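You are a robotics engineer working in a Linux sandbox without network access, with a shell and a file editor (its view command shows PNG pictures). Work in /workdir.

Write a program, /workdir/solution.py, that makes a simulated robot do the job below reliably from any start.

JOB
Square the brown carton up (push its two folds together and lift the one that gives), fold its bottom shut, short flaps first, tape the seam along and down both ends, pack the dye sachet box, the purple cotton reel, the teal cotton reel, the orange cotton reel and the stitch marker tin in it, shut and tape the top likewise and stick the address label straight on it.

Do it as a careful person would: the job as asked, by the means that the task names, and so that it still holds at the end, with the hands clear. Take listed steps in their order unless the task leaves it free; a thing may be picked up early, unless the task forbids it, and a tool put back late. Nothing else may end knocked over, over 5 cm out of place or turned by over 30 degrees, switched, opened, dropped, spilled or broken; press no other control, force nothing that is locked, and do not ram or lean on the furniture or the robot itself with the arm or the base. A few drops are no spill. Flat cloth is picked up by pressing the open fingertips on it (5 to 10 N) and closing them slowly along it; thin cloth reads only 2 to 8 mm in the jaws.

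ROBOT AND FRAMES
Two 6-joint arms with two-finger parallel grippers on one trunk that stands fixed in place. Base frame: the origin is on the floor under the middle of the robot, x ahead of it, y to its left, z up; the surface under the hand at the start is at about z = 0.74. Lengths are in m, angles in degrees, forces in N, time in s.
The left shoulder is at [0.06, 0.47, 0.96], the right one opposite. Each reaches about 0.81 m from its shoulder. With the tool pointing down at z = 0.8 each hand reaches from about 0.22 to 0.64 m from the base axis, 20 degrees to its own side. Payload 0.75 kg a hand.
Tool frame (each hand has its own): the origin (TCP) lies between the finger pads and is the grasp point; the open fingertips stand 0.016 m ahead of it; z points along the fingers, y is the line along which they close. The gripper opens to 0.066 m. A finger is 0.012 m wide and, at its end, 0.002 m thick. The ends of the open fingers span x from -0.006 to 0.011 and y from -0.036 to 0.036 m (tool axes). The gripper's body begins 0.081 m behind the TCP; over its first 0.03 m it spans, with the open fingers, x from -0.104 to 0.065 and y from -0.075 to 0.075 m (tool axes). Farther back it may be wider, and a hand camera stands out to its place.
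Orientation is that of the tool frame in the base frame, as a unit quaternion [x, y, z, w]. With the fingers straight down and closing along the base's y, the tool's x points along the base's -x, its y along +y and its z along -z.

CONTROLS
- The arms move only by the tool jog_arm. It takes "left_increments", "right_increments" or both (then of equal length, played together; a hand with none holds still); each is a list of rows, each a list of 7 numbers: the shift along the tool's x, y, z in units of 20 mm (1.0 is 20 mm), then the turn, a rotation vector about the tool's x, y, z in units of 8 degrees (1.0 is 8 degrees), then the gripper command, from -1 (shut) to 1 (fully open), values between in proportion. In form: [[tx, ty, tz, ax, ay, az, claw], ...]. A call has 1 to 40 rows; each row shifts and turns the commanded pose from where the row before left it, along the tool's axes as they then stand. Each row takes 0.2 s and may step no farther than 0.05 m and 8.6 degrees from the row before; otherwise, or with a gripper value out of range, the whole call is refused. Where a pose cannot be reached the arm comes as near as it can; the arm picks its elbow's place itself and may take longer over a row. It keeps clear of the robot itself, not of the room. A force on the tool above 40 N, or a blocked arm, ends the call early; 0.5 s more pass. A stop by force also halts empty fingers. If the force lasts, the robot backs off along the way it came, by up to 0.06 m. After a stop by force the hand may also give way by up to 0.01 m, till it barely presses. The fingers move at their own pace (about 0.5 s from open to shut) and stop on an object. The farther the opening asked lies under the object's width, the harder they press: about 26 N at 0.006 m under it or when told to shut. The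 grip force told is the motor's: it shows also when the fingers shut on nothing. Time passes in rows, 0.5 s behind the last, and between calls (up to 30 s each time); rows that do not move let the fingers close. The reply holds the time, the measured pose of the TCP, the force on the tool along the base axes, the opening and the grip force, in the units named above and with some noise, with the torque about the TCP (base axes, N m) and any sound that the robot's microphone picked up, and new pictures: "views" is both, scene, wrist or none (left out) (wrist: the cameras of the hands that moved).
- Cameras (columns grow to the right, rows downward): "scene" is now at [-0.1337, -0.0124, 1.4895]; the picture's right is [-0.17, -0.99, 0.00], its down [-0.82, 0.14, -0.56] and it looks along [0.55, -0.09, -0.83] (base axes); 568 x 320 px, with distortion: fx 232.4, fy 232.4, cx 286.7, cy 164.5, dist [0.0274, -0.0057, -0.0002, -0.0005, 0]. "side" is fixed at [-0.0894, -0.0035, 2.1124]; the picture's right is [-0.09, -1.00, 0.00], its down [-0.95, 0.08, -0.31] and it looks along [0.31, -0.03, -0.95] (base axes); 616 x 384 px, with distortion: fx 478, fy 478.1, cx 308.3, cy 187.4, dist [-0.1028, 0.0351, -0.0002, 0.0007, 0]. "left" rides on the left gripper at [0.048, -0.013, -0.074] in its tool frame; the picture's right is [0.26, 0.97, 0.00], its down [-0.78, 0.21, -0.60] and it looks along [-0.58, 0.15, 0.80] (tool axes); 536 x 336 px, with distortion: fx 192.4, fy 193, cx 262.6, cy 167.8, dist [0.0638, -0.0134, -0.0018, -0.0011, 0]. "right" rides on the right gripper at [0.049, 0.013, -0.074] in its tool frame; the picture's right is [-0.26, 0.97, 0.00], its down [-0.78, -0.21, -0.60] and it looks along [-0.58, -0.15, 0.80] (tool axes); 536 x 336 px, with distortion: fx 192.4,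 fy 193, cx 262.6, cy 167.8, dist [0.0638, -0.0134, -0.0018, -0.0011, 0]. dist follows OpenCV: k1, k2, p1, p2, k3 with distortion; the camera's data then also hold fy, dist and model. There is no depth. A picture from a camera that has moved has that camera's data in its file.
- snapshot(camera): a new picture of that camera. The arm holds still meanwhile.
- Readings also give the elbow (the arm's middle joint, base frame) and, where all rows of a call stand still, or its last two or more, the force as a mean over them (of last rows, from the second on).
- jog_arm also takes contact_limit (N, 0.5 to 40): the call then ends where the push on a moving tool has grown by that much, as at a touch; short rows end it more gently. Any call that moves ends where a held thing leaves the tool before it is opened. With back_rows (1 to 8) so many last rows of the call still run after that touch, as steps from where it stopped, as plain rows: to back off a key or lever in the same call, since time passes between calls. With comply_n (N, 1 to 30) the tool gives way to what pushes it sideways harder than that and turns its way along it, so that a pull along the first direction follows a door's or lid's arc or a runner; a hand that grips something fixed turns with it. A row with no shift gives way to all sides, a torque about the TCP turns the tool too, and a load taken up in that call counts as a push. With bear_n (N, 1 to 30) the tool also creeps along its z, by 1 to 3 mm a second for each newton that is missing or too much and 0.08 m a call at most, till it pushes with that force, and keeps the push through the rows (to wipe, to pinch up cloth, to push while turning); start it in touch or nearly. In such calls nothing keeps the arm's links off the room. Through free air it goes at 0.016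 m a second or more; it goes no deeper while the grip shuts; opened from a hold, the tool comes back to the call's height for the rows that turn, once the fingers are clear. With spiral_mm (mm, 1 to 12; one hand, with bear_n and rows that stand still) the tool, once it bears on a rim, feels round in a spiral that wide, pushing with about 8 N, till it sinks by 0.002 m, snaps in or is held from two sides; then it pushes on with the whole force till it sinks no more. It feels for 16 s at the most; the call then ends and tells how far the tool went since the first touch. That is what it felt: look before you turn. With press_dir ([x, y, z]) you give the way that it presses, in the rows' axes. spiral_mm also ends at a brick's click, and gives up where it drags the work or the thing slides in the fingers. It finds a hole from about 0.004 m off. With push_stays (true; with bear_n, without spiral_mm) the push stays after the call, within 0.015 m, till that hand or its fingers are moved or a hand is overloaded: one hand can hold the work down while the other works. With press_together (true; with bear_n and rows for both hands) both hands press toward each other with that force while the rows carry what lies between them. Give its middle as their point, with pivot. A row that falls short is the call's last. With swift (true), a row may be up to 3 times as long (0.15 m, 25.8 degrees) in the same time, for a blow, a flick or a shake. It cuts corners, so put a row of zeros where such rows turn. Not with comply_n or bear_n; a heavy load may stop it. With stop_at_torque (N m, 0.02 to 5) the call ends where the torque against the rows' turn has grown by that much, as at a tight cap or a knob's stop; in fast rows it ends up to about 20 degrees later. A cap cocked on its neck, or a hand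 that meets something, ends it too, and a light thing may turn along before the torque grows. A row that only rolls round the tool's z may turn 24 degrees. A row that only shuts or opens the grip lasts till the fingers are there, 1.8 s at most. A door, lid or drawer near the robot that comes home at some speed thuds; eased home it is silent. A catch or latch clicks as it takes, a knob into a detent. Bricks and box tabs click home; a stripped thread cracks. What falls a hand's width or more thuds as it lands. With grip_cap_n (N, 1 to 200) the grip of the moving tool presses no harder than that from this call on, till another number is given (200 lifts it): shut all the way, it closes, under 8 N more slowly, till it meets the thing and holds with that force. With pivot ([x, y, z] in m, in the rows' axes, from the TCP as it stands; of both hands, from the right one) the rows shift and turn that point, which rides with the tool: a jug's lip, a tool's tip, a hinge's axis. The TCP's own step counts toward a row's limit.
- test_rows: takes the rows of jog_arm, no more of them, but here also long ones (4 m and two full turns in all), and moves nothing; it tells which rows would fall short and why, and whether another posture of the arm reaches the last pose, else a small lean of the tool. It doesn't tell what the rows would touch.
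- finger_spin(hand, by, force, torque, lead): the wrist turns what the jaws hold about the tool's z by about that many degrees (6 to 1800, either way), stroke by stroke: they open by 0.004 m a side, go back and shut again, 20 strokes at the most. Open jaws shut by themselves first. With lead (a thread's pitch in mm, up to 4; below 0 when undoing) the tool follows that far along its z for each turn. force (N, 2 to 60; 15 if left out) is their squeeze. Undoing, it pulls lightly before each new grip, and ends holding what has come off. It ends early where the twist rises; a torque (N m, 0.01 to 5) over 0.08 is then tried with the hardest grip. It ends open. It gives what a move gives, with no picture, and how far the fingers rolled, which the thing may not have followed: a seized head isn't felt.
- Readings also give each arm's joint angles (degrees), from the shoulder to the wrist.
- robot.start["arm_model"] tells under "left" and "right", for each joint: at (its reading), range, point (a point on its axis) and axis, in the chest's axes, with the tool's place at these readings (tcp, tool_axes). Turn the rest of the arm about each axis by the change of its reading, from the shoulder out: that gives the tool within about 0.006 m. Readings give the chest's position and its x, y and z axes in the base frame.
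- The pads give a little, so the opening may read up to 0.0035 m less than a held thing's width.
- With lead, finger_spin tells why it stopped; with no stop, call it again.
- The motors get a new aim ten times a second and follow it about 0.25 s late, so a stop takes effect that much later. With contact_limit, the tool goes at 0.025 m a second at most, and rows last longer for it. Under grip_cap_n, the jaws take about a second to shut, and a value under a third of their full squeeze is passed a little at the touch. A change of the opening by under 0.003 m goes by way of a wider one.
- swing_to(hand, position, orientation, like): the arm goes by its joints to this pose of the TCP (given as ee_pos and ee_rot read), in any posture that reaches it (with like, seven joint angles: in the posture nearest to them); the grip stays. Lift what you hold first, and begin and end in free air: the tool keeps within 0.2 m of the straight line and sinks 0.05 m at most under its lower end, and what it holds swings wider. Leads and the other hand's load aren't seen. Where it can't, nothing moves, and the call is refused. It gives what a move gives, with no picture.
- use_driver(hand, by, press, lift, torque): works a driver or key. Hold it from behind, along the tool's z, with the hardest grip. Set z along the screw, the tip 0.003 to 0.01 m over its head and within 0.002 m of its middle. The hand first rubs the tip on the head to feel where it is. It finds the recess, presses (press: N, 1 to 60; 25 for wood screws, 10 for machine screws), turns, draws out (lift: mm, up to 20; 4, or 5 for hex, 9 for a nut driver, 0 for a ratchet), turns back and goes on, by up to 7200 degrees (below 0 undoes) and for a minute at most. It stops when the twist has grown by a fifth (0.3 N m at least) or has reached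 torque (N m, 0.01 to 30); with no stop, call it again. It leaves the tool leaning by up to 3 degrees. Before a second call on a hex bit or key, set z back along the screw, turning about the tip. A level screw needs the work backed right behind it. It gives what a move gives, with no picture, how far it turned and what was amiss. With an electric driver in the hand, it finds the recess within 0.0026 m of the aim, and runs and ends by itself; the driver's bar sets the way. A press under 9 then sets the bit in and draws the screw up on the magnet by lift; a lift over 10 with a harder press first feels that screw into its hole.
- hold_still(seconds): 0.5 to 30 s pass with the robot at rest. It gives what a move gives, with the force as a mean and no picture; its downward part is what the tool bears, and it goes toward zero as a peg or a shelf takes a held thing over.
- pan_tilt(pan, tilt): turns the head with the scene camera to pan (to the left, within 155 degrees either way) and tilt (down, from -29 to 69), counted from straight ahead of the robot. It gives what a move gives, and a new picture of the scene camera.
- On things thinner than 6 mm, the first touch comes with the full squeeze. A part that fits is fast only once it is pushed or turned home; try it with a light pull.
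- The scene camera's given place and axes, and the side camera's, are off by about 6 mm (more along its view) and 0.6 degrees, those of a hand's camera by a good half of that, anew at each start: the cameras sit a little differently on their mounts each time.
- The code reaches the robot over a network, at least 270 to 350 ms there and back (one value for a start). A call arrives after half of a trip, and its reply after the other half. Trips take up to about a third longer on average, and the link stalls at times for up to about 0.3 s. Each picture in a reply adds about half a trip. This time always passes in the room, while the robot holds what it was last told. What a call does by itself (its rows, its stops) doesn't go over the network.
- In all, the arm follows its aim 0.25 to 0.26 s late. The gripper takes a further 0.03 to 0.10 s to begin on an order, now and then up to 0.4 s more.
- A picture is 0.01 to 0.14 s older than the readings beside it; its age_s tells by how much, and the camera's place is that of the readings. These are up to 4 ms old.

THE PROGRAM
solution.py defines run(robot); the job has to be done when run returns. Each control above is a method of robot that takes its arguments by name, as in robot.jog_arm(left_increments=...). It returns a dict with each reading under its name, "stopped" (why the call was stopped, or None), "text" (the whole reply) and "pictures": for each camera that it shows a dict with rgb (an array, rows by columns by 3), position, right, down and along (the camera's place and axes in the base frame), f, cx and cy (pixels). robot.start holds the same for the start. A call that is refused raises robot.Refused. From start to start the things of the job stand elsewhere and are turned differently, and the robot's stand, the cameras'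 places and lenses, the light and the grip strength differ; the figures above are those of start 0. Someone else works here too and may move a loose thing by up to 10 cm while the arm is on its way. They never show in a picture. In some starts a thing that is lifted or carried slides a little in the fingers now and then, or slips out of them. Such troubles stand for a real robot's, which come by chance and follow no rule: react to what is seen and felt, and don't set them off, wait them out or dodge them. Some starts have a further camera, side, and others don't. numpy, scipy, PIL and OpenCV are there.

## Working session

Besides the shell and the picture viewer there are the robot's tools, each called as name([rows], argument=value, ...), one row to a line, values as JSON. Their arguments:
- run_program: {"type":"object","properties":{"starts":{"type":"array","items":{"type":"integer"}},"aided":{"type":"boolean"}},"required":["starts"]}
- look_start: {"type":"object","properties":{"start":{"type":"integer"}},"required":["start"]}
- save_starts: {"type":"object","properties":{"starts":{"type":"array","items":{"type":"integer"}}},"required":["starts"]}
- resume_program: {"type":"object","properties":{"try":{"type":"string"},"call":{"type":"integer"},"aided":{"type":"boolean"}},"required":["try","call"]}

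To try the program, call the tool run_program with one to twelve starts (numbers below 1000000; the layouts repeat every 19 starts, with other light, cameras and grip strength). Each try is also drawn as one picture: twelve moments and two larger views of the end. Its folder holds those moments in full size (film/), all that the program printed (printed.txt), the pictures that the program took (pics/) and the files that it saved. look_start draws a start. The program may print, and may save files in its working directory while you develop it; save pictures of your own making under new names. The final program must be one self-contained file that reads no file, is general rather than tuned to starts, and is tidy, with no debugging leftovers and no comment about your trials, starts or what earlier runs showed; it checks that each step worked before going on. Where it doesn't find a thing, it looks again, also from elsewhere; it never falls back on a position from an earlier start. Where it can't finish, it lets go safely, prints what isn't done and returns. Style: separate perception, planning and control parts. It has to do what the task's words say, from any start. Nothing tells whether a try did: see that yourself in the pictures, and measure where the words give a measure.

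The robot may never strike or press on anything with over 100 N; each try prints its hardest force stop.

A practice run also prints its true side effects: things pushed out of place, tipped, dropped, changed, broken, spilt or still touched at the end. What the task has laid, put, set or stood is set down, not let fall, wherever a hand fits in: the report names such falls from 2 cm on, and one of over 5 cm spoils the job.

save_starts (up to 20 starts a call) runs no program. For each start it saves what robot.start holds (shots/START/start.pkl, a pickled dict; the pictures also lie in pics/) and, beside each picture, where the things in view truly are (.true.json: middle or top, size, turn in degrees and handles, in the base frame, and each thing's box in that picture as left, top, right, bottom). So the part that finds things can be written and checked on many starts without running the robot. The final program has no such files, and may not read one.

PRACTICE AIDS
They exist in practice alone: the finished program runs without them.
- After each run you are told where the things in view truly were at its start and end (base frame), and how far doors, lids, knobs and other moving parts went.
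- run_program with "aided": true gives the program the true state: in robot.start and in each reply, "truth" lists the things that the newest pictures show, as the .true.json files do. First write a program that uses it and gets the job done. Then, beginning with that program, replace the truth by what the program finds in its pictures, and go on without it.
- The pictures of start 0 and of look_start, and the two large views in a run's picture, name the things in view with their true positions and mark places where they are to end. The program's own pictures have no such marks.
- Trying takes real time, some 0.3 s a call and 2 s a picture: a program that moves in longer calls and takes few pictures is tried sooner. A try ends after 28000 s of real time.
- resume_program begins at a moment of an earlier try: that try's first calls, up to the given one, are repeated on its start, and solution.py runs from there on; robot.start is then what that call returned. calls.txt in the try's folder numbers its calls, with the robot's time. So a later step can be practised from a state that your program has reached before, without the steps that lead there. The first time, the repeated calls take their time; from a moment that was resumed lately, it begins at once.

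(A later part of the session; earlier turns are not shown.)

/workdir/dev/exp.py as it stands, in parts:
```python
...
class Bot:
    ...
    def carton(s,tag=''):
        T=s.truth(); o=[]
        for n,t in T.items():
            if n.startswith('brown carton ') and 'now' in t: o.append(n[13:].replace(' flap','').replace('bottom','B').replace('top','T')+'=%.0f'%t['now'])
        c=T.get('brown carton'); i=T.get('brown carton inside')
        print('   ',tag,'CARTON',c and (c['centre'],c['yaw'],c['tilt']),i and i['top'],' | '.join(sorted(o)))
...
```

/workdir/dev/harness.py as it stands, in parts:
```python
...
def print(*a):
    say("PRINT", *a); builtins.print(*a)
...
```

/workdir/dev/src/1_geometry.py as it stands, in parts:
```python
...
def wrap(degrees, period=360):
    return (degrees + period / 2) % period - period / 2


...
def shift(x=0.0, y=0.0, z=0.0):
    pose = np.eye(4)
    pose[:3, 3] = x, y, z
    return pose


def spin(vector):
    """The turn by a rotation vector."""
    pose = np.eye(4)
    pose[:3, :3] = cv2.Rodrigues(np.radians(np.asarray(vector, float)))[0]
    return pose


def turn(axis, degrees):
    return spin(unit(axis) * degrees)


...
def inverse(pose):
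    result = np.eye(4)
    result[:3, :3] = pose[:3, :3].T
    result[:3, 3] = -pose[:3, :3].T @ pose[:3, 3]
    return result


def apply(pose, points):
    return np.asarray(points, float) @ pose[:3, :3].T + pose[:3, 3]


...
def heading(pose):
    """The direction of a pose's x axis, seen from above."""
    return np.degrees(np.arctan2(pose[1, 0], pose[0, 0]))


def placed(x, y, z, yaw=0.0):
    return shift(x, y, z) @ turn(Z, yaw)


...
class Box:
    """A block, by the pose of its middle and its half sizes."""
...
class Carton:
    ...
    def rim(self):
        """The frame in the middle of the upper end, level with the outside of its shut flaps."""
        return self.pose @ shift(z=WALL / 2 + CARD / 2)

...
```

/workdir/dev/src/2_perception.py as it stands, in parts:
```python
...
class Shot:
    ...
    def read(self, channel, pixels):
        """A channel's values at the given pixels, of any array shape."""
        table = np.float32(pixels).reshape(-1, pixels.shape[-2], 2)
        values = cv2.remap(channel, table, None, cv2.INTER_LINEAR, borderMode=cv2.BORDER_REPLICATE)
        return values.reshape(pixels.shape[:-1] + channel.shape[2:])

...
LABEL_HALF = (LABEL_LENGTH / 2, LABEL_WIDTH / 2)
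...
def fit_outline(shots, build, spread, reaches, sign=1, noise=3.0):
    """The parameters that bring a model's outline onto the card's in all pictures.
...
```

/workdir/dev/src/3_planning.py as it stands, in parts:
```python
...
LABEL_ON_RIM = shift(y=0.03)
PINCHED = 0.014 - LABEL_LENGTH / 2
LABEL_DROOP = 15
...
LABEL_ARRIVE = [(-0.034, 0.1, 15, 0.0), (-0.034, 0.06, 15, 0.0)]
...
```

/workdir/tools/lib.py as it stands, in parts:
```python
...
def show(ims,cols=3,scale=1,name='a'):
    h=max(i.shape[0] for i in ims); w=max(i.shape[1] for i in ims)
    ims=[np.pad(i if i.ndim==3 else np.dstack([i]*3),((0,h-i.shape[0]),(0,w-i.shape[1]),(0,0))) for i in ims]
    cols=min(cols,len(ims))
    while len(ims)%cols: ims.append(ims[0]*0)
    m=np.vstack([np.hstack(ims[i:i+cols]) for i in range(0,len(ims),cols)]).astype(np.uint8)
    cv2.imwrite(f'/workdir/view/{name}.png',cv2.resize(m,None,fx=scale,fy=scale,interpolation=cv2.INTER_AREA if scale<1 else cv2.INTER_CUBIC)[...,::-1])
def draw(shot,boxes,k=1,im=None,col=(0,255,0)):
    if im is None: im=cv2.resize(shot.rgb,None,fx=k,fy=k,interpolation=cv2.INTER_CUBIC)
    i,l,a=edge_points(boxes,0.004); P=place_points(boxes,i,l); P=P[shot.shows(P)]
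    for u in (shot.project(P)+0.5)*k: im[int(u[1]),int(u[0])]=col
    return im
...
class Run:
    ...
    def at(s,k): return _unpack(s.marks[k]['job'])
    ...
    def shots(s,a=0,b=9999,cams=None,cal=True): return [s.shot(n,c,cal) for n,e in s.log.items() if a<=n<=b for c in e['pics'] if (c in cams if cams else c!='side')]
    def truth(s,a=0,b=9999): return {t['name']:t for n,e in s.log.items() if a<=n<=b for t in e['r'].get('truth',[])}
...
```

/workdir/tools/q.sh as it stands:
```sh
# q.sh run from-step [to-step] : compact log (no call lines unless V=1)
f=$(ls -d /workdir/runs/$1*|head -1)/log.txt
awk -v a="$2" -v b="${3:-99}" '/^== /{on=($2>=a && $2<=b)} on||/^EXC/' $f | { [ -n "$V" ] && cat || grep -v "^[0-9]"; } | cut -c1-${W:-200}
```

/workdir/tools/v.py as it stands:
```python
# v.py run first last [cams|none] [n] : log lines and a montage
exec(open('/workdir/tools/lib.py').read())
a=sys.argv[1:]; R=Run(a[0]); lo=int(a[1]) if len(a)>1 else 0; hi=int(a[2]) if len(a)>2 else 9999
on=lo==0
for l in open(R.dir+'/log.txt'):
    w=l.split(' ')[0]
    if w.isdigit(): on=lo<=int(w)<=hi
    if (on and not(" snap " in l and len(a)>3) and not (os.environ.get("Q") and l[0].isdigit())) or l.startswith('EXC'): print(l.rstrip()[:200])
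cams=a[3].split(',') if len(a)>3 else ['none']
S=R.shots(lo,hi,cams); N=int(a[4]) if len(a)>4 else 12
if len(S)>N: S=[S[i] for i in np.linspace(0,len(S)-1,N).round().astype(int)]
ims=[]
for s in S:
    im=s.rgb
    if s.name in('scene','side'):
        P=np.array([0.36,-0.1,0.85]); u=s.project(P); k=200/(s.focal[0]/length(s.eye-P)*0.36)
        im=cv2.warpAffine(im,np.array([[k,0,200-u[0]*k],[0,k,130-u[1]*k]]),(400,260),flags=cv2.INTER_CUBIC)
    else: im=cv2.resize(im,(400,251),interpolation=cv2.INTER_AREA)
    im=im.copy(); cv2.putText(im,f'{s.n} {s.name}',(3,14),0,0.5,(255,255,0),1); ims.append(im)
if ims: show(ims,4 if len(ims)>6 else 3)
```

run_program(starts=[15,0,10,13], aided=true)

```text
start 15: the program ran to its end; ended at 986 s after 413 calls; force stops 0; side effects: none; picture: runs/073_start15/film.png
truly, at the start (base frame, m): brown carton middle [0.442, -0.045, 0.742], turned -90.0 degrees; dye sachet box middle [0.449, 0.183, 0.755], turned 10.0 degrees; brown carton inside top [0.397, -0.045, 0.818], turned -90.0 degrees; purple cotton reel middle [0.362, 0.306, 0.761], turned -159.0 degrees; teal cotton reel middle [0.337, 0.23, 0.761], turned -80.0 degrees; orange cotton reel middle [0.479, 0.308, 0.761], turned -128.0 degrees; stitch marker tin middle [0.38, 0.399, 0.753], turned 77.0 degrees; address label middle [0.562, 0.23, 0.815], turned -90.0 degrees; brown carton left bottom flap middle [0.357, -0.01, 0.748], turned to 0.0 degrees (shut 90.0, open 0.0); brown carton front bottom flap middle [0.353, -0.045, 0.742], turned to 0.0 degrees (shut 90.0, open 0.0); brown carton left wall middle [0.442, -0.01, 0.748], turned to 2.0 degrees (shut 90.0, open 0.0); brown carton back bottom flap middle [0.353, -0.195, 0.751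], turned to 0.0 degrees (shut 90.0, open 0.0); brown carton left top flap middle [0.527, -0.01, 0.748], turned to 0.0 degrees (shut 90.0, open 0.0); brown carton back wall middle [0.442, -0.195, 0.751], turned to 178.0 degrees (shut 90.0, open 0.0); brown carton front top flap middle [0.531, -0.045, 0.742], turned to 0.0 degrees (shut 90.0, open 0.0); brown carton back top flap middle [0.531, -0.195, 0.751], turned to 0.0 degrees (shut 90.0, open 0.0)
truly, at the end (base frame, m): brown carton middle [0.401, -0.038, 0.792], turned -34.0 degrees; dye sachet box middle [0.314, -0.108, 0.762], turned -127.0 degrees; brown carton inside top [0.358, -0.102, 0.748], turned -34.0 degrees; purple cotton reel middle [0.351, -0.158, 0.767], turned 153.0 degrees; teal cotton reel middle [0.383, -0.105, 0.767], turned -1.0 degrees; orange cotton reel middle [0.369, -0.054, 0.766], turned 6.0 degrees; stitch marker tin middle [0.374, -0.082, 0.801], turned 86.0 degrees; address label middle [0.377, -0.079, 0.845], turned -124.0 degrees; red tape gun middle [0.477, -0.457, 0.769], turned 11.0 degrees
truly, parts that move: brown carton left bottom flap turns from 90 (shut) to 0 (open) degrees: 0 at the start, 0 to 172 on the way, 89.7 at the end; brown carton front bottom flap turns from 90 (shut) to 0 (open) degrees: 0 at the start, -1.5 to 90.7 on the way, 90.1 at the end; brown carton left wall turns from 90 (shut) to 0 (open) degrees: 2 at the start, 2 to 135 on the way, 87.5 at the end; brown carton back bottom flap turns from 90 (shut) to 0 (open) degrees: 0 at the start, 0 to 90.7 on the way, 90.1 at the end; brown carton left top flap turns from 90 (shut) to 0 (open) degrees: 0 at the start, 0 to 172 on the way, 103.8 at the end; brown carton back wall turns from 90 (shut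) to 0 (open) degrees: 178 at the start, 45 to 178 on the way, 92.5 at the end; brown carton front top flap turns from 90 (shut) to 0 (open) degrees: 0 at the start, -71.3 to 90.7 on the way, 90.7 at the end; brown carton back top flap turns from 90 (shut) to 0 (open) degrees: 0 at the start, -78.6 to 90.7 on the way, 90.7 at the end

start 0: the program ran to its end; ended at 1209 s after 519 calls; force stops 0; side effects: none; picture: runs/073_start0/film.png
truly, at the start (base frame, m): brown carton middle [0.423, -0.14, 0.742], turned -93.0 degrees; dye sachet box middle [0.375, 0.277, 0.755], turned 152.0 degrees; brown carton inside top [0.378, -0.138, 0.818], turned -93.0 degrees; purple cotton reel middle [0.33, 0.113, 0.761], turned -58.0 degrees; teal cotton reel middle [0.291, 0.198, 0.761], turned 88.0 degrees; orange cotton reel middle [0.391, 0.032, 0.761], turned 100.0 degrees; stitch marker tin middle [0.533, 0.047, 0.753], turned 99.0 degrees; address label middle [0.478, 0.156, 0.815], turned -92.0 degrees; brown carton left bottom flap middle [0.34, -0.1, 0.748], turned to 0.0 degrees (shut 90.0, open 0.0); brown carton front bottom flap middle [0.334, -0.135, 0.742], turned to 0.0 degrees (shut 90.0, open 0.0); brown carton left wall middle [0.425, -0.105, 0.748], turned to 2.0 degrees (shut 90.0, open 0.0); label feeder middle [0.504, 0.155, 0.777], turned -92.0 degrees; brown carton back bottom flap middle [0.326, -0.285, 0.751], turned to 0.0 degrees (shut 90.0, open 0.0); brown carton back wall middle [0.415, -0.29, 0.751], turned to 178.0 degrees (shut 90.0, open 0.0); brown carton left top flap middle [0.51, -0.11, 0.748], turned to 0.0 degrees (shut 90.0, open 0.0); brown carton front top flap middle [0.512, -0.145, 0.742], turned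 to 0.0 degrees (shut 90.0, open 0.0)
truly, at the end (base frame, m): brown carton middle [0.401, -0.049, 0.792], turned -34.0 degrees; dye sachet box middle [0.318, -0.129, 0.761], turned 56.0 degrees; brown carton inside top [0.359, -0.113, 0.748], turned -34.0 degrees; purple cotton reel middle [0.358, -0.158, 0.767], turned -85.0 degrees; teal cotton reel middle [0.384, -0.117, 0.767], turned 155.0 degrees; orange cotton reel middle [0.365, -0.06, 0.767], turned -160.0 degrees; stitch marker tin middle [0.372, -0.088, 0.801], turned 7.0 degrees; address label middle [0.375, -0.086, 0.845], turned -124.0 degrees; red tape gun middle [0.52, -0.588, 0.769], turned 5.0 degrees
truly, parts that move: brown carton left bottom flap turns from 90 (shut) to 0 (open) degrees: 0 at the start, 0 to 172 on the way, 89.8 at the end; brown carton front bottom flap turns from 90 (shut) to 0 (open) degrees: 0 at the start, -1.5 to 90.7 on the way, 90.1 at the end; brown carton left wall turns from 90 (shut) to 0 (open) degrees: 2 at the start, 2 to 135 on the way, 87.4 at the end; brown carton back bottom flap turns from 90 (shut) to 0 (open) degrees: 0 at the start, -1.5 to 90.7 on the way, 90.1 at the end; brown carton back wall turns from 90 (shut) to 0 (open) degrees: 178 at the start, 45 to 178 on the way, 92.6 at the end; brown carton left top flap turns from 90 (shut) to 0 (open) degrees: 0 at the start, 0 to 172 on the way, 103.8 at the end; brown carton front top flap turns from 90 (shut) to 0 (open) degrees: 0 at the start, -77.8 to 90.7 on the way, 90.7 at the end; brown carton back top flap turns from 90 (shut) to 0 (open) degrees: 0 at the start, -78.1 to 90.7 on the way, 90.6 at the end
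Trying again: stopped in row 10 (right hand): the held thing left the tool.
The tape gun has slipped from the fingers.

start 10: the program ran to its end; ended at 1167 s after 520 calls; force stops 0; side effects: none; picture: runs/073_start10/film.png
truly, at the start (base frame, m): brown carton middle [0.392, -0.195, 0.742], turned -90.0 degrees; dye sachet box middle [0.415, 0.146, 0.755], turned -175.0 degrees; brown carton inside top [0.347, -0.195, 0.818], turned -90.0 degrees; purple cotton reel middle [0.404, 0.007, 0.761], turned 70.0 degrees; teal cotton reel middle [0.302, 0.127, 0.761], turned -179.0 degrees; orange cotton reel middle [0.474, 0.215, 0.761], turned 111.0 degrees; stitch marker tin middle [0.329, 0.013, 0.753], turned 104.0 degrees; address label middle [0.512, 0.08, 0.815], turned -90.0 degrees; brown carton left wall middle [0.392, -0.16, 0.748], turned to 2.0 degrees (shut 90.0, open 0.0); brown carton left top flap middle [0.477, -0.16, 0.748], turned to 0.0 degrees (shut 90.0, open 0.0); brown carton front top flap middle [0.481, -0.195, 0.742], turned to 0.0 degrees (shut 90.0, open 0.0); brown carton left bottom flap middle [0.307, -0.16, 0.748], turned to 0.0 degrees (shut 90.0, open 0.0); brown carton front bottom flap middle [0.303, -0.195, 0.742], turned to 0.0 degrees (shut 90.0, open 0.0); brown carton back wall middle [0.392, -0.345, 0.751], turned to 178.0 degrees (shut 90.0, open 0.0); brown carton back top flap middle [0.481, -0.345, 0.751], turned to 0.0 degrees (shut 90.0, open 0.0); brown carton back bottom flap middle [0.303, -0.345, 0.751], turned to 0.0 degrees (shut 90.0, open 0.0)
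truly, at the end (base frame, m): brown carton middle [0.398, -0.065, 0.792], turned -34.0 degrees; dye sachet box middle [0.319, -0.139, 0.761], turned 54.0 degrees; brown carton inside top [0.356, -0.128, 0.748], turned -34.0 degrees; purple cotton reel middle [0.353, -0.182, 0.767], turned -92.0 degrees; teal cotton reel middle [0.386, -0.128, 0.767], turned -57.0 degrees; orange cotton reel middle [0.365, -0.075, 0.767], turned -132.0 degrees; stitch marker tin middle [0.372, -0.107, 0.801], turned 143.0 degrees; address label middle [0.38, -0.105, 0.845], turned -123.0 degrees; red tape gun middle [0.43, -0.6, 0.769], turned 10.0 degrees
truly, parts that move: brown carton left wall turns from 90 (shut) to 0 (open) degrees: 2 at the start, 2 to 135 on the way, 87.4 at the end; brown carton left top flap turns from 90 (shut) to 0 (open) degrees: 0 at the start, 0 to 172 on the way, 104.7 at the end; brown carton front top flap turns from 90 (shut) to 0 (open) degrees: 0 at the start, -76.2 to 90.7 on the way, 90.7 at the end; brown carton left bottom flap turns from 90 (shut) to 0 (open) degrees: 0 at the start, 0 to 172 on the way, 89.7 at the end; brown carton front bottom flap turns from 90 (shut) to 0 (open) degrees: 0 at the start, -1.5 to 90.7 on the way, 90 at the end; brown carton back wall turns from 90 (shut) to 0 (open) degrees: 178 at the start, 45 to 178 on the way, 92.6 at the end; brown carton back top flap turns from 90 (shut) to 0 (open) degrees: 0 at the start, -77.8 to 90.7 on the way, 90.5 at the end; brown carton back bottom flap turns from 90 (shut) to 0 (open) degrees: 0 at the start, -1.4 to 90.7 on the way, 90 at the end
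Trying again: the purple cotton reel is not where it was.

start 13: the program ran to its end; ended at 1338 s after 574 calls; force stops 0; side effects: none; picture: runs/073_start13/film.png
truly, at the start (base frame, m): brown carton middle [0.336, -0.261, 0.742], turned -90.0 degrees; dye sachet box middle [0.304, 0.121, 0.755], turned 20.0 degrees; brown carton inside top [0.291, -0.261, 0.818], turned -90.0 degrees; purple cotton reel middle [0.333, -0.08, 0.761], turned 81.0 degrees; teal cotton reel middle [0.295, 0.229, 0.761], turned -146.0 degrees; orange cotton reel middle [0.408, 0.098, 0.761], turned 88.0 degrees; stitch marker tin middle [0.255, -0.018, 0.753], turned -139.0 degrees; address label middle [0.476, -0.028, 0.815], turned -83.0 degrees; label feeder middle [0.502, -0.025, 0.777], turned -83.0 degrees; brown carton left wall middle [0.336, -0.226, 0.748], turned to 2.0 degrees (shut 90.0, open 0.0); brown carton back wall middle [0.335, -0.411, 0.751], turned to 178.0 degrees (shut 90.0, open 0.0); brown carton front top flap middle [0.424, -0.261, 0.742], turned to 0.0 degrees (shut 90.0, open 0.0); brown carton left top flap middle [0.421, -0.226, 0.748], turned to 0.0 degrees (shut 90.0, open 0.0); brown carton back top flap middle [0.424, -0.411, 0.751], turned to 0.0 degrees (shut 90.0, open 0.0); brown carton front bottom flap middle [0.247, -0.26, 0.742], turned to 0.0 degrees (shut 90.0, open 0.0); brown carton left bottom flap middle [0.251, -0.225, 0.748], turned to 0.0 degrees (shut 90.0, open 0.0)
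truly, at the end (base frame, m): brown carton middle [0.413, -0.129, 0.792], turned -35.0 degrees; dye sachet box middle [0.329, -0.204, 0.761], turned -123.0 degrees; brown carton inside top [0.369, -0.191, 0.748], turned -35.0 degrees; purple cotton reel middle [0.364, -0.244, 0.767], turned 21.0 degrees; teal cotton reel middle [0.398, -0.194, 0.767], turned -99.0 degrees; orange cotton reel middle [0.382, -0.141, 0.766], turned -93.0 degrees; stitch marker tin middle [0.386, -0.17, 0.801], turned 46.0 degrees; address label middle [0.389, -0.17, 0.845], turned -134.0 degrees; red tape gun middle [0.377, -0.694, 0.769], turned 13.0 degrees; brown carton back top flap middle [0.351, -0.226, 0.843], turned to 90.5 degrees (shut 90.0, open 0.0); brown carton back wall middle [0.329, -0.257, 0.792], turned to 92.5 degrees (shut 90.0, open 0.0); brown carton right top flap middle [0.431, -0.237, 0.83], turned to 103.5 degrees (shut 90.0, open 0.0)
truly, parts that move: brown carton left wall turns from 90 (shut) to 0 (open) degrees: 2 at the start, 2 to 135.1 on the way, 87.5 at the end; brown carton back wall turns from 90 (shut) to 0 (open) degrees: 178 at the start, 45 to 178 on the way, 92.5 at the end; brown carton front top flap turns from 90 (shut) to 0 (open) degrees: 0 at the start, -71.9 to 90.7 on the way, 90.7 at the end; brown carton left top flap turns from 90 (shut) to 0 (open) degrees: 0 at the start, 0 to 172 on the way, 103.8 at the end; brown carton back top flap turns from 90 (shut) to 0 (open) degrees: 0 at the start, -76.7 to 90.7 on the way, 90.5 at the end; brown carton front bottom flap turns from 90 (shut) to 0 (open) degrees: 0 at the start, -0.7 to 90.7 on the way, 90 at the end; brown carton left bottom flap turns from 90 (shut) to 0 (open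) degrees: 0 at the start, 0 to 172 on the way, 89.7 at the end; brown carton back bottom flap turns from 90 (shut) to 0 (open) degrees: 0 at the start, -0.3 to 90.7 on the way, 90 at the end
Trying again: the flat carton does not follow the fingers.
The label does not lie straight on the carton.
```

```bash
cd /workdir; W=170 tools/q.sh 073_start13 1 1 | grep -v "lane\|confirm in\|TEXT heard\|>> roller\|before in"; V=1 W=200 tools/q.sh 073_start13 16 | grep -v "lane\|confirm in\|TEXT heard\|>> roller\|before in"
```

```text
== 1 square the carton (call 43)
   pick dye sachet box 0 4 left
    dye sachet box ([0.309, 0.121], 20) 0.91
    dye sachet box ([0.309, 0.121], 20) 0.81
    dye sachet box ([0.396, 0.202], -90) 0.83
   pick purple cotton reel -12 2.2 left
    purple cotton reel ([0.339, -0.078], 0) 0.93
    purple cotton reel ([0.339, -0.078], 0) 0.85
    purple cotton reel ([0.486, 0.202], 0) 0.94
   pick orange cotton reel 0 4 left
    orange cotton reel ([0.412, 0.1], 0) 0.90
    orange cotton reel ([0.412, 0.1], 0) 0.86
    orange cotton reel ([0.487, 0.11], 0) 0.90
   pick stitch marker tin -12 4 left
    stitch marker tin ([0.262, -0.017], 0) 0.84
    stitch marker tin ([0.262, -0.017], 0) 0.77
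    stitch marker tin ([0.575, 0.202], 0) 0.75
   carton [ 0.3432 -0.3351  0.7459] -90.3 2.2 [0. 0. 0. 0.]
    purple cotton reel None 0.12
    orange cotton reel None 0.34
      touch r 0.7
   carton [ 0.3117 -0.27    0.7457] -80.2 2.0 [0. 0. 0. 0.]
    address label None 0.34
    stitch marker tin None 0.07
      touch r -0.2
   carton [ 0.3124 -0.2683  0.7458] -81.3 2.1 [0. 0. 0. 0.]
    address label None 0.35
    stitch marker tin None 0.04
      touch r 0.1
   carton [ 0.3137 -0.2638  0.7457] -82.2 2.1 [0. 0. 0. 0.]
    stitch marker tin None 0.07
PRINT Trying again: the flat carton does not follow the fingers.
   @ square:2170 draw_in:2167
   carton [ 0.3141 -0.2634  0.7458] -82.6 2.2 [0. 0. 0. 0.]
    address label None 0.30
    stitch marker tin None 0.04
   carton [ 0.3139 -0.2633  0.7458] -82.5 2.1 [0. 0. 0. 0.]
    address label None 0.31
    stitch marker tin None 0.04
      touch r -0.2
   carton [ 0.317  -0.268   0.7457] -85.3 2.1 [0. 0. 0. 0.]
    address label None 0.32
    stitch marker tin None 0.07
      touch r -0.1
   carton [ 0.3135 -0.2634  0.7458] -86.5 2.2 [0. 0. 0. 0.]
    address label None 0.33
    stitch marker tin None 0.04
      touch l -0.1 r -0.1
   carton [ 0.3108 -0.203   0.817 ] -87.0 80.7 [0. 0. 0. 0.]
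    purple cotton reel None 0.15
    orange cotton reel None 0.08
== 16 take the label (call 510)
   askew -40 [ 0.38 -0.19] False
513 t1191 approach:1923 jog_ | r [ 0.338 -0.105  0.932] e[-2  1  1] r0.2
514 t1193 approach:1924 jog_ | r [ 0.338 -0.105  0.877] e[-3  1  1] r0.5
515 t1194 approach:1925 jog_ | r [ 0.34  -0.106  0.875] e[ 0  0 -1] r0.2
517 t1196 drag:2154 jog_ | r [ 0.341 -0.107  0.861] e[ 0 -1  0] r0.4
518 t1197 drag:2154 jog_ | r [ 0.341 -0.107  0.861] e[ 0 -1  0] r0.4
519 t1198 drag:2154 jog_ | r [ 0.342 -0.106  0.861] e[1 0 0] r0.5
520 t1200 drag:2154 jog_ | r [ 0.342 -0.107  0.862] e[ 1 -1  1] r0.5
521 t1201 drag:2154 jog_ | r [ 0.342 -0.107  0.865] e[ 1 -1  4] r1.0
      touch r -2.2
522 t1207 drag:2155 jog_ | r [ 0.385 -0.195  0.874] e[ 2 -3  1] r0.5
523 t1209 drag:2156 jog_ | r [ 0.384 -0.195  0.932] e[ 1 -2  1] r0.5
524 t1210 look_at:2059 jog_ | l [0.294 0.583 1.063] e[-6  3  3] r0.6 | r [ 0.384 -0.195  0.933] e[ 1 -3  2] r0.5
   carton [ 0.3781 -0.1908  0.792 ] -35.0 91.9 [90. 90. 90. 90.]
   askew -40 [ 0.38 -0.19] True
    address label ([0.483, -0.028], 6) 0.82
534 t1238 approach:1923 jog_ | l [ 0.385 -0.027  0.879] e[-3  1 -1] r0.5 o0.0198
535 t1240 approach:1924 jog_ | l [ 0.396 -0.025  0.82 ] e[-1  2  0] r0.4 o0.0198
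536 t1248 take_label:2322 jog_ | l [ 0.396 -0.025  0.933] e[-2  1  3] r0.5 o0.0000
== 17 stick the label on (call 536)
538 t1254 approach:1923 jog_ | r [ 0.491 -0.235  0.931] e[-2  0  1] r0.5 o0.0448
539 t1256 approach:1924 jog_ | r [ 0.492 -0.235  0.931] e[-2  0  1] r0.5 o0.0448
542 t1269 approach:1923 jog_ | l [ 0.362 -0.13   0.947] e[-2  2 -1] r0.6 o0.0000
543 t1270 approach:1924 jog_ | l [ 0.364 -0.129  0.908] e[0 3 0] r0.7 o0.0000
544 t1272 approach:1925 jog_ | l [ 0.363 -0.132  0.909] e[ 0 -1  1] r0.4 o0.0000
      label fit [-0.0012  0.      0.0004  7.1703 -5.3646] [24, 50] 66
547 t1276 lay_label:2340 jog_ | l [ 0.362 -0.125  0.86 ] e[ 0 -1  2] r0.7 o0.0000
548 t1280 hold_label:2347 jog_ | r [ 0.415 -0.182  0.872] e[-2  0  0] r0.2 o0.0448
549 t1282 hold_label:2348 jog_ | r [ 0.416 -0.182  0.861] e[-2  0  0] r0.3 o0.0448
550 t1283 hold_label:2348 jog_ | r [ 0.415 -0.182  0.862] e[-2  0  1] r0.2 o0.0448
551 t1284 hold_label:2348 jog_ | r [ 0.416 -0.181  0.864] e[-2  1  4] r0.4 o0.0448
      touch r 2.7
552 t1286 hold_label:2349 jog_ | r [ 0.416 -0.181  0.86 ] e[-2  1 -1] r1.0 F[-1  0 19] T0.51 o0.0452
553 t1291 lay_label:2342 jog_ | l [ 0.326 -0.094  0.926] e[-2 -2  4] r0.4 o0.0080
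== 18 smooth the label (call 553)
555 t1296 approach:1923 jog_ | l [ 0.371 -0.147  0.92 ] e[0 2 0] r0.4 o0.0452
556 t1297 approach:1924 jog_ | l [ 0.371 -0.147  0.92 ] e[0 2 0] r0.4 o0.0452
557 t1299 hold_label:2347 jog_ | l [ 0.37  -0.148  0.872] e[-1  2  0] r0.4 o0.0452
558 t1300 hold_label:2348 jog_ | l [ 0.37  -0.148  0.86 ] e[-1  2  0] r0.5 o0.0452
559 t1302 hold_label:2348 jog_ | l [ 0.37  -0.148  0.86 ] e[-1  2  0] r0.4 o0.0452
560 t1303 hold_label:2348 jog_ | l [ 0.37  -0.148  0.862] e[-1  2  2] r0.4 o0.0452
      touch l 1.4
561 t1305 hold_label:2349 jog_ | l [ 0.37  -0.149  0.859] e[-1  0  0] r0.7 F[ 2 -4 21] T0.12 o0.0452
562 t1312 smooth_label:2359 jog_ | l [ 0.37  -0.148  0.859] e[-1  2  0] r0.7 F[-2  2 24] T0.34 o0.0452
563 t1317 smooth_label:2359 jog_ | r [ 0.416 -0.182  0.874] e[-2  0  2] r0.4 o0.0448
564 t1320 smooth_label:2360 jog_ | l [ 0.372 -0.149  0.924] e[0 1 5] r0.3 o0.0452 | r [ 0.416 -0.181  0.922] e[-2  1  1] r0.4 o0.0448
565 t1322 look_at:2059 jog_ | l [ 0.372 -0.149  0.926] e[0 1 6] r0.2 | r [ 0.416 -0.181  0.924] e[-2  1  3] r0.4
   carton [ 0.3793 -0.1913  0.792 ] -35.3 91.9 [90. 90. 90. 90.]
      label fit [ 0.0016 -0.0036  0.     -8.0342 -0.1664] [90, 77, 70] 237
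PRINT The label does not lie straight on the carton.
== 19 take the hands clear (call 572)
== 20 end (call 574)
```

View /workdir/runs/073_start13/film.png

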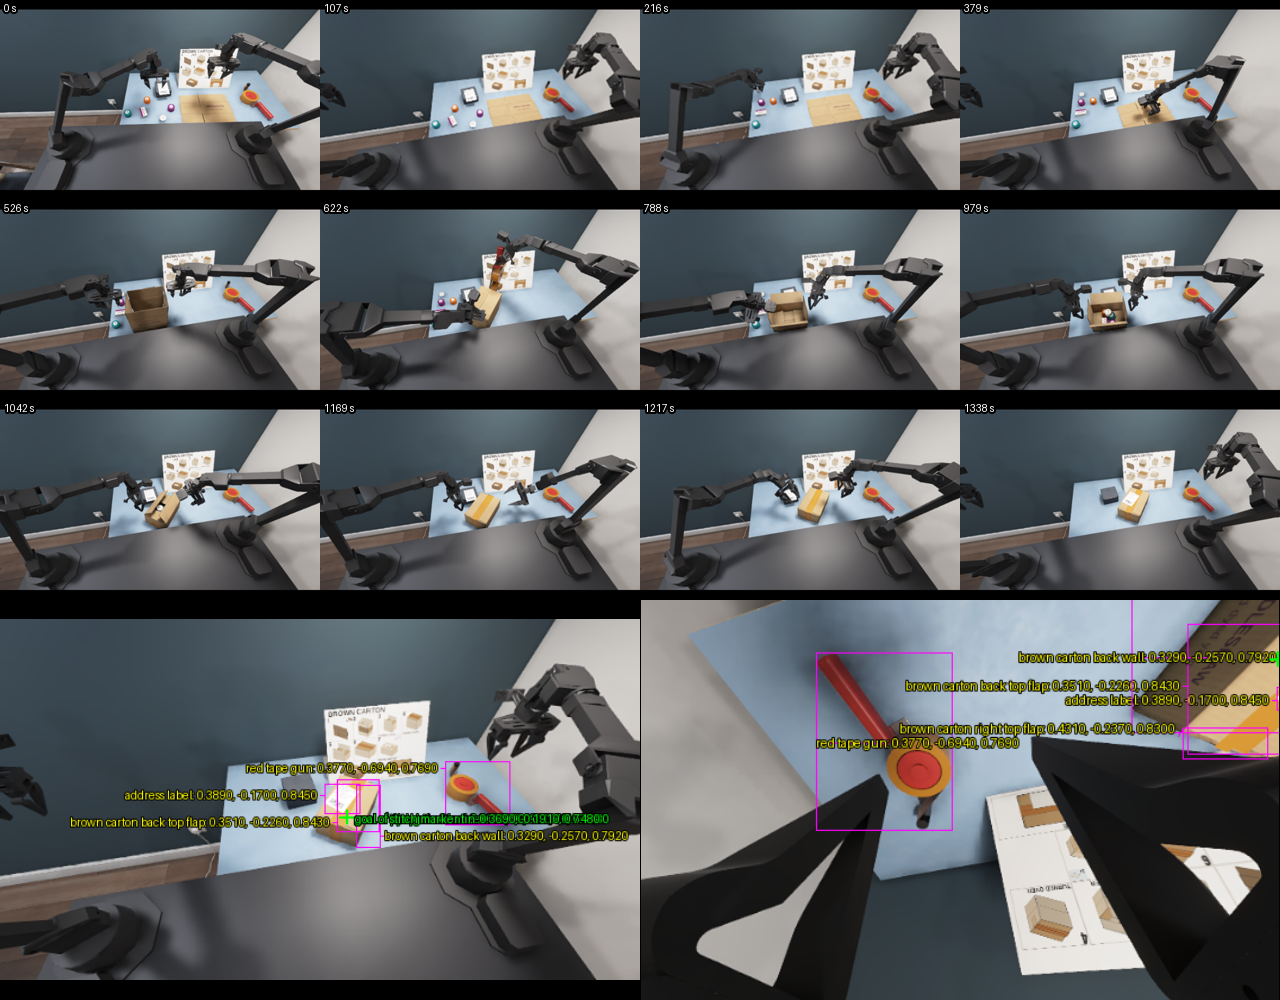

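```bash
cd /workdir; cat tools/lib.py | head -70; for r in 15 0 10 13; do echo "-- $r"; W=170 tools/q.sh 073_start$r 16 | grep "label fit\|askew\|touch\|address"; done
```

```text
# shared by the offline tools: the program's parts, and access to recorded runs
import sys,glob,os,pickle,json,time
for _f in sorted(glob.glob('/workdir/dev/src/[1-5]_*.py')): exec(compile(open(_f).read(),_f,'exec'))
say=print
np.set_printoptions(precision=4,suppress=True,linewidth=200)
def truth_of(s):
    T={}
    for f in glob.glob(f'/workdir/shots/{s}/pics/*.true.json'):
        for t in json.load(open(f))['things']: T[t['name']]=t
    return T
def readpose(r,h):
    p=shift(*r[h+'_ee_pos']); p[:3,:3]=Rotation.from_quat(r[h+'_ee_rot']).as_matrix(); return p
def show(ims,cols=3,scale=1,name='a'):
    h=max(i.shape[0] for i in ims); w=max(i.shape[1] for i in ims)
    ims=[np.pad(i if i.ndim==3 else np.dstack([i]*3),((0,h-i.shape[0]),(0,w-i.shape[1]),(0,0))) for i in ims]
    cols=min(cols,len(ims))
    while len(ims)%cols: ims.append(ims[0]*0)
    m=np.vstack([np.hstack(ims[i:i+cols]) for i in range(0,len(ims),cols)]).astype(np.uint8)
    cv2.imwrite(f'/workdir/view/{name}.png',cv2.resize(m,None,fx=scale,fy=scale,interpolation=cv2.INTER_AREA if scale<1 else cv2.INTER_CUBIC)[...,::-1])
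def draw(shot,boxes,k=1,im=None,col=(0,255,0)):
    if im is None: im=cv2.resize(shot.rgb,None,fx=k,fy=k,interpolation=cv2.INTER_CUBIC)
    i,l,a=edge_points(boxes,0.004); P=place_points(boxes,i,l); P=P[shot.shows(P)]
    for u in (shot.project(P)+0.5)*k: im[int(u[1]),int(u[0])]=col
    return im
def _unpack(o):
    if isinstance(o, dict) and "__c" in o:
        x = object.__new__(globals()[o["__c"]]); x.__dict__.update(_unpack(o["d"])); return x
    if isinstance(o, dict): return {k: _unpack(v) for k, v in o.items()}
    if isinstance(o, (list, tuple, set)): return type(o)(_unpack(v) for v in o)
    return o
class Run:
    def __init__(s,name='-'):
        s.dir=sorted(glob.glob('/workdir/runs/*'))[-1] if name=='-' else name if '/' in name else sorted(glob.glob(f'/workdir/runs/{name}*'))[0]
        d=pickle.load(open(s.dir+'/log.pkl','rb')); s.log={e['n']:e for e in d['log']}; s.marks=d['marks']; s.job=_unpack(d['job']); s.name=s.dir.split('/')[-1]
        last=next((e['r'] for e in s.log.values() if 'left_ee_pos' in e['r']),{})
        for e in s.log.values(): last=e['r']=dict({k:v for k,v in last.items() if k!='truth'},**e['r'])
    def at(s,k): return _unpack(s.marks[k]['job'])
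    def shot(s,n,c=None,cal=True):
        e=s.log[n]; c=c or next(iter(e['pics'])); p=dict(e['pics'][c]); p['rgb']=cv2.imdecode(np.frombuffer(p['rgb'],np.uint8),1)
        x=Shot(c,p,joints_for(c,readpose(e['r'],c)) if c in SIDES else None); x.n=n
        return s.job.calibration.correct(x) if cal and c!='side' else x
    def shots(s,a=0,b=9999,cams=None,cal=True): return [s.shot(n,c,cal) for n,e in s.log.items() if a<=n<=b for c in e['pics'] if (c in cams if cams else c!='side')]
    def truth(s,a=0,b=9999): return {t['name']:t for n,e in s.log.items() if a<=n<=b for t in e['r'].get('truth',[])}
def true_gun(T,G0):
    g=T.get("red tape gun")
    if not g: return None
    d=np.array(g["handles"][0])-g["centre"]
    def res(x):
        G=spin(x)@G0
        return np.r_[(G[:3,:3]@[-0.0934,-0.017,0]-d)*1000,np.degrees(np.arccos(np.clip(G[2,2],-1,1)))-g["tilt"],wrap(heading(G)-g["yaw"])*np.hypot(G[0,0],G[1,0])*0.5]
    G=spin(least_squares(res,np.zeros(3)+0.1).x)@G0; G[:3,3]=g["centre"]; return G
def hand_at(R,n,h): return tool_pose(h,joints_for(h,readpose(R.log[n]['r'],h))+R.job.calibration.offsets[h])
def recalibrate(R):
    """Calibration from the run's survey pictures with the present code."""
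    n=R.marks[1]['n'] if 1 in R.marks else 43; S=R.shots(0,min(n,43),cal=False); C=Calibration(); C.balance(S[:1])
    flat=search_carton([C.correct(S[0])],lying_carton(placed(0.35,-0.1,TABLE,-90)),0.25,range(-40,41,4))
    S=R.shots(0,min(n,43),cal=False); C.balance(S); carton,m=C.solve(S,flat); R.job.calibration=C; return carton,S,m
def grown(box, margin): return replace(box, half=box.half + margin)
-- 15
   askew 0 [ 0.36 -0.11] True
    address label ([0.559, 0.227], 0) 0.82
      label fit [ 0.0014 -0.0027 -0.0007  0.4099 -4.3864] [24, 44] 68
      touch r -0.3
      touch l 3.4
      label fit [ 0.0004 -0.0006  0.      0.3952 -0.1475] [90, 82, 66] 238
-- 0
   askew 0 [ 0.36 -0.11] False
      touch r 0.5
   askew 0 [ 0.36 -0.11] True
    address label ([0.48, 0.157], -2) 0.82
      label fit [-0.005  -0.0015 -0.0001 -0.0475 -5.0121] [20, 44] 64
      touch r 2.1
      touch l 2.3
      label fit [-0.0031 -0.0004  0.     -0.4504  0.0056] [90, 78, 60] 228
-- 10
   askew 0 [ 0.36 -0.13] False
      touch r 1.6
    address label None 0.16
   askew 0 [ 0.36 -0.13] True
    address label ([0.514, 0.079], 0) 0.82
      label fit [ 0.003   0.0005 -0.0009  1.0494 -2.4593] [28, 44] 71
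      touch r 3.6
      touch l 1.6
      label fit [ 0.0041  0.0019  0.     -0.1715 -0.0148] [84, 60, 60] 204
-- 13
   askew -40 [ 0.38 -0.19] False
      touch r -2.2
   askew -40 [ 0.38 -0.19] True
    address label ([0.483, -0.028], 6) 0.82
      label fit [-0.0012  0.      0.0004  7.1703 -5.3646] [24, 50] 66
      touch r 2.7
      touch l 1.4
      label fit [ 0.0016 -0.0036  0.     -8.0342 -0.1664] [90, 77, 70] 237
```

```bash
cd /workdir; Q=1 python3 tools/v.py 073_start13 545 546 right,scene 2; V=1 W=170 tools/q.sh 073_start0 0 | grep -B14 -A22 "PRINT Trying" | grep -v "lane\|confirm in\|before in"
```

```text
379 t859 bend_long_flaps:2229 jog_ | l [ 0.375 -0.076  0.858] e[1 0 1] r0.9 F[0 0 8] T0.32 | r [ 0.341 -0.125  0.863] e[1 1 1] r0.4 F[-2 -4  8] T0.28
380 t862 bend_long_flaps:2230 jog_ | l [ 0.417 -0.01   0.965] e[2 3 3] r0.6 | r [ 0.3   -0.19   0.967] e[2 0 1] r0.8
381 t863 look_at:2059 jog_ | l [ 0.417 -0.01   0.966] e[1 3 4] r0.6 | r [ 0.299 -0.191  0.967] e[ 2 -1  1] r0.8
   carton [ 0.36   -0.0995  0.792 ] -32.9 90.3 [46. 98. 47. 98.]
== 15 tape the top (call 385)
    tape gun ([0.502, -0.584], 10) 0.88
388 t882 take_gun:2249 jog_ | r [ 0.452 -0.61   0.777] e[ 2  1 -4] r0.3
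389 t884 take_gun:2250 jog_ | r [ 0.452 -0.61   0.757] e[ 1  0 -4] r0.5
390 t886 take:2072 jog_ | r [ 0.453 -0.611  0.757] e[ 3 -1 -4] r0.5 o0.0217
391 t889 take:2078 jog_ | r [ 0.457 -0.613  0.839] e[  6  -2 -92] r1.7 o0.0000
    TEXT stopped in row 10 (right hand): the held thing left the tool; the commanded pose is now the measured one
392 t890 take:2078 swin | l [0.305 0.042 0.942] e[0 0 0] r0.2
393 t891 take:2078 swin | r [ 0.458 -0.612  0.839] e[1 0 1] r0.6 o0.0000
PRINT Trying again: stopped in row 10 (right hand): the held thing left the tool.
   @ tape:2263 take_gun:2252 take:2078
PRINT The tape gun has slipped from the fingers.
396 t903 look_at:2059 jog_ | l [0.299 0.58  1.059] e[-1  0 -1] r0.2 | r [ 0.301 -0.581  1.06 ] e[ 1 -1  0] r0.2
   carton [ 0.3598 -0.0994  0.792 ] -33.3 91.5 [46. 98. 47. 98.]
    tape gun None 0.12
    tape gun None 0.00
    tape gun None 0.00
    tape gun None 0.26
    tape gun ([0.505, -0.589], 6) 0.74
    tape gun ([0.504, -0.589], 5) 0.89
413 t940 take_gun:2249 jog_ | r [ 0.449 -0.612  0.781] e[-2 -1  0] r0.4
414 t942 take_gun:2250 jog_ | r [ 0.449 -0.61   0.761] e[-2  0  0] r0.5
415 t944 take:2072 jog_ | r [ 0.449 -0.611  0.761] e[-1 -1  0] r0.5 o0.0217
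416 t948 take:2078 jog_ | r [ 0.451 -0.612  0.93 ] e[ 0 -1 -1] r0.2 o0.0217
420 t961 tape:2268 jog_ | l [ 0.286 -0.053  0.921] e[-2 -1  1] r0.5
421 t964 tape:2269 jog_ | l [ 0.286 -0.05   0.859] e[-2  2  0] r0.3 F[-2  9 22] T0.52
422 t967 roll:2257 jog_ | r [ 0.516 -0.192  1.002] e[-1  1  1] r0.2 o0.0217
   >> roller [147  -2 -39] believed [144   0 -35] lean -2 []
      gun fit [-0.0032 -0.0002 -0.0017  0.0374 -0.2302 -0.0252] [46, 29] 0.84
426 t972 roll:2257 jog_ | r [ 0.499 -0.172  1.037] e[-10  14  -2] r1.9 F[  6  -2 -11] T1.04 o0.0231
```

View /workdir/view/a.png

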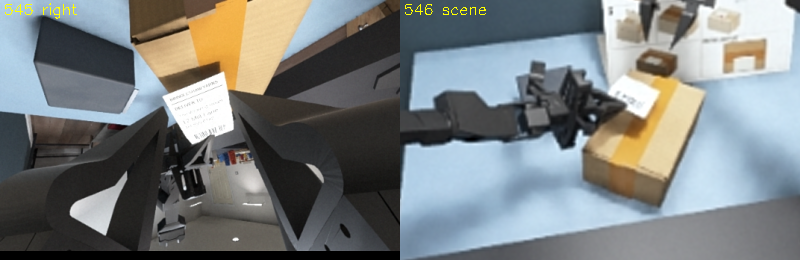

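```bash
cd /workdir; cat > /tmp/a.py <<'E'
exec(open('/workdir/tools/lib.py').read())
for nm in ('073_start13','073_start15','073_start0','073_start10'):
    R=Run(nm); a=R.marks[17]['n']; J=R.at(17)
    fr=J.carton.rim@LABEL_ON_RIM
    for n in range(a-8,a+40):
        if n in R.log and R.log[n]['pics']:
            t=R.truth(n,n).get('address label')
            if t: print(nm,n,np.round(apply(inverse(fr),np.array(t['centre']))*1000,1),'yaw',round(wrap(t['yaw']+90-heading(fr)),1),'tilt',t.get('tilt'),t.get('size'))
E
python3 /tmp/a.py
```

```text
073_start13 528 [-13.1 159.5 -29. ] yaw 42.0 tilt 0 [0.076, 0.114, 0.0]
073_start13 531 [-13.1 159.5 -29. ] yaw 42.0 tilt 0 [0.076, 0.114, 0.0]
073_start13 545 [-0.2 -3.6 43. ] yaw -0.0 tilt 28 [0.076, 0.114, 0.0]
073_start13 546 [-0.2 -3.6 44. ] yaw -0.0 tilt 28 [0.076, 0.114, 0.0]
073_start13 567 [-3.  -6.7  1. ] yaw -9.0 tilt 1 [0.076, 0.114, 0.0]
073_start13 568 [-3.  -6.7  1. ] yaw -9.0 tilt 1 [0.076, 0.114, 0.0]
073_start13 569 [-3.  -6.7  1. ] yaw -9.0 tilt 1 [0.076, 0.114, 0.0]
073_start13 570 [-3.  -6.7  1. ] yaw -9.0 tilt 1 [0.076, 0.114, 0.0]
073_start13 571 [-3.  -6.7  1. ] yaw -9.0 tilt 1 [0.076, 0.114, 0.0]
073_start13 572 [-3.  -6.7  1. ] yaw -9.0 tilt 1 [0.076, 0.114, 0.0]
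073_start15 364 [-12.7 363.6 -29. ] yaw 33.4 tilt 0 [0.076, 0.114, 0.0]
073_start15 367 [-12.7 363.6 -29. ] yaw 33.4 tilt 0 [0.076, 0.114, 0.0]
073_start15 384 [ 5.5  1.9 39. ] yaw -0.6 tilt 30 [0.076, 0.114, 0.0]
073_start15 385 [ 5.5  1.9 39. ] yaw -0.6 tilt 30 [0.076, 0.114, 0.0]
073_start15 406 [3.  3.8 1. ] yaw -0.6 tilt 1 [0.076, 0.114, 0.0]
073_start15 407 [3.  3.8 1. ] yaw -0.6 tilt 1 [0.076, 0.114, 0.0]
073_start15 408 [3.  3.8 1. ] yaw -0.6 tilt 1 [0.076, 0.114, 0.0]
073_start15 409 [3.  3.8 1. ] yaw -0.6 tilt 1 [0.076, 0.114, 0.0]
073_start15 410 [3.  3.8 1. ] yaw -0.6 tilt 1 [0.076, 0.114, 0.0]
073_start15 411 [3.  3.8 1. ] yaw -0.6 tilt 1 [0.076, 0.114, 0.0]
073_start0 473 [-48.5 258.2 -29. ] yaw 31.3 tilt 0 [0.076, 0.114, 0.0]
073_start0 474 [-48.5 258.2 -29. ] yaw 31.3 tilt 0 [0.076, 0.114, 0.0]
073_start0 477 [-48.5 258.2 -29. ] yaw 31.3 tilt 0 [0.076, 0.114, 0.0]
073_start0 491 [ 1.7 -0.6 42. ] yaw -0.7 tilt 30 [0.076, 0.114, 0.0]
073_start0 492 [ 1.2  0.2 42. ] yaw -0.7 tilt 30 [0.076, 0.114, 0.0]
073_start0 512 [-1.9 -0.6  1. ] yaw -0.7 tilt 1 [0.076, 0.114, 0.0]
073_start0 513 [-1.9 -0.6  1. ] yaw -0.7 tilt 1 [0.076, 0.114, 0.0]
073_start0 514 [-1.9 -0.6  1. ] yaw -0.7 tilt 1 [0.076, 0.114, 0.0]
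073_start0 515 [-1.9 -0.6  1. ] yaw -0.7 tilt 1 [0.076, 0.114, 0.0]
073_start0 516 [-1.9 -0.6  1. ] yaw -0.7 tilt 1 [0.076, 0.114, 0.0]
073_start0 517 [-1.9 -0.6  1. ] yaw -0.7 tilt 1 [0.076, 0.114, 0.0]
073_start10 467 [  8.7 229.2 -29. ] yaw 34.1 tilt 0 [0.076, 0.114, 0.0]
073_start10 487 [ 5.4  2.3 34. ] yaw 1.1 tilt 31 [0.076, 0.114, 0.0]
073_start10 488 [ 5.4  2.3 34. ] yaw 1.1 tilt 31 [0.076, 0.114, 0.0]
073_start10 513 [3.1 2.  1. ] yaw 1.1 tilt 1 [0.076, 0.114, 0.0]
```

```bash
cd /workdir; cat > /tmp/a.py <<'E'
exec(open('/workdir/tools/lib.py').read())
def fit(shots,frame,tilting):
    def build(v): return [Box(frame @ placed(*v[:4]) @ spin((v[5],v[4],0)), np.array([*LABEL_HALF, 1e-4]))]
    v,m=fit_outline(shots,build,np.array([0.008,0.008,tilting/2000,8,tilting,tilting]),(24,12,6,3),sign=-1)
    c=np.abs(np.concatenate(m))<2
    return v,[len(x) for x in m],c.sum(),np.sqrt(np.mean(np.concatenate(m)[c]**2)).round(2),build(v)
ims=[]
for nm in ('073_start13','073_start15','073_start0','073_start10'):
    R=Run(nm); a=R.marks[17]['n']; J=R.at(17)
    fr=J.carton.rim@LABEL_ON_RIM
    S=[s for s in R.shots(a,R.marks[18]['n'])][:2]
    along,height,pitch,_=LABEL_ARRIVE[-1]
    for ask in {0,J.label_askew}:
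        H=fr@shift(along,0,height)@turn(Z,ask)@turn(Y,pitch+LABEL_DROOP)@turn(Z,-ask)@shift(-PINCHED)
        r=fit(S,H,5); print(nm,ask,r[:4])
        if '13' in nm: ims+=[draw(s,r[4],2)[100:450,300:800] for s in S]
show(ims,2)
E
python3 /tmp/a.py
```

```text
073_start13 0 (array([-0.0012,  0.0004,  0.0004,  6.5981, -5.5109,  1.8377]), [24, 50], np.int64(66), np.float64(0.64))
073_start13 -40 (array([ 0.0018, -0.0019, -0.0007, -1.428 , -0.4076, -2.0118]), [22, 51], np.int64(71), np.float64(0.72))
073_start15 0 (array([ 0.0014, -0.0023, -0.0006, -0.0898, -4.324 ,  0.9051]), [28, 44], np.int64(68), np.float64(0.48))
073_start0 0 (array([-0.005 , -0.0015, -0.0002,  0.1254, -5.2283, -0.3021]), [20, 46], np.int64(66), np.float64(0.37))
073_start10 0 (array([ 0.003 ,  0.0005, -0.0009,  0.921 , -2.4731,  0.3767]), [28, 44], np.int64(72), np.float64(0.64))
```

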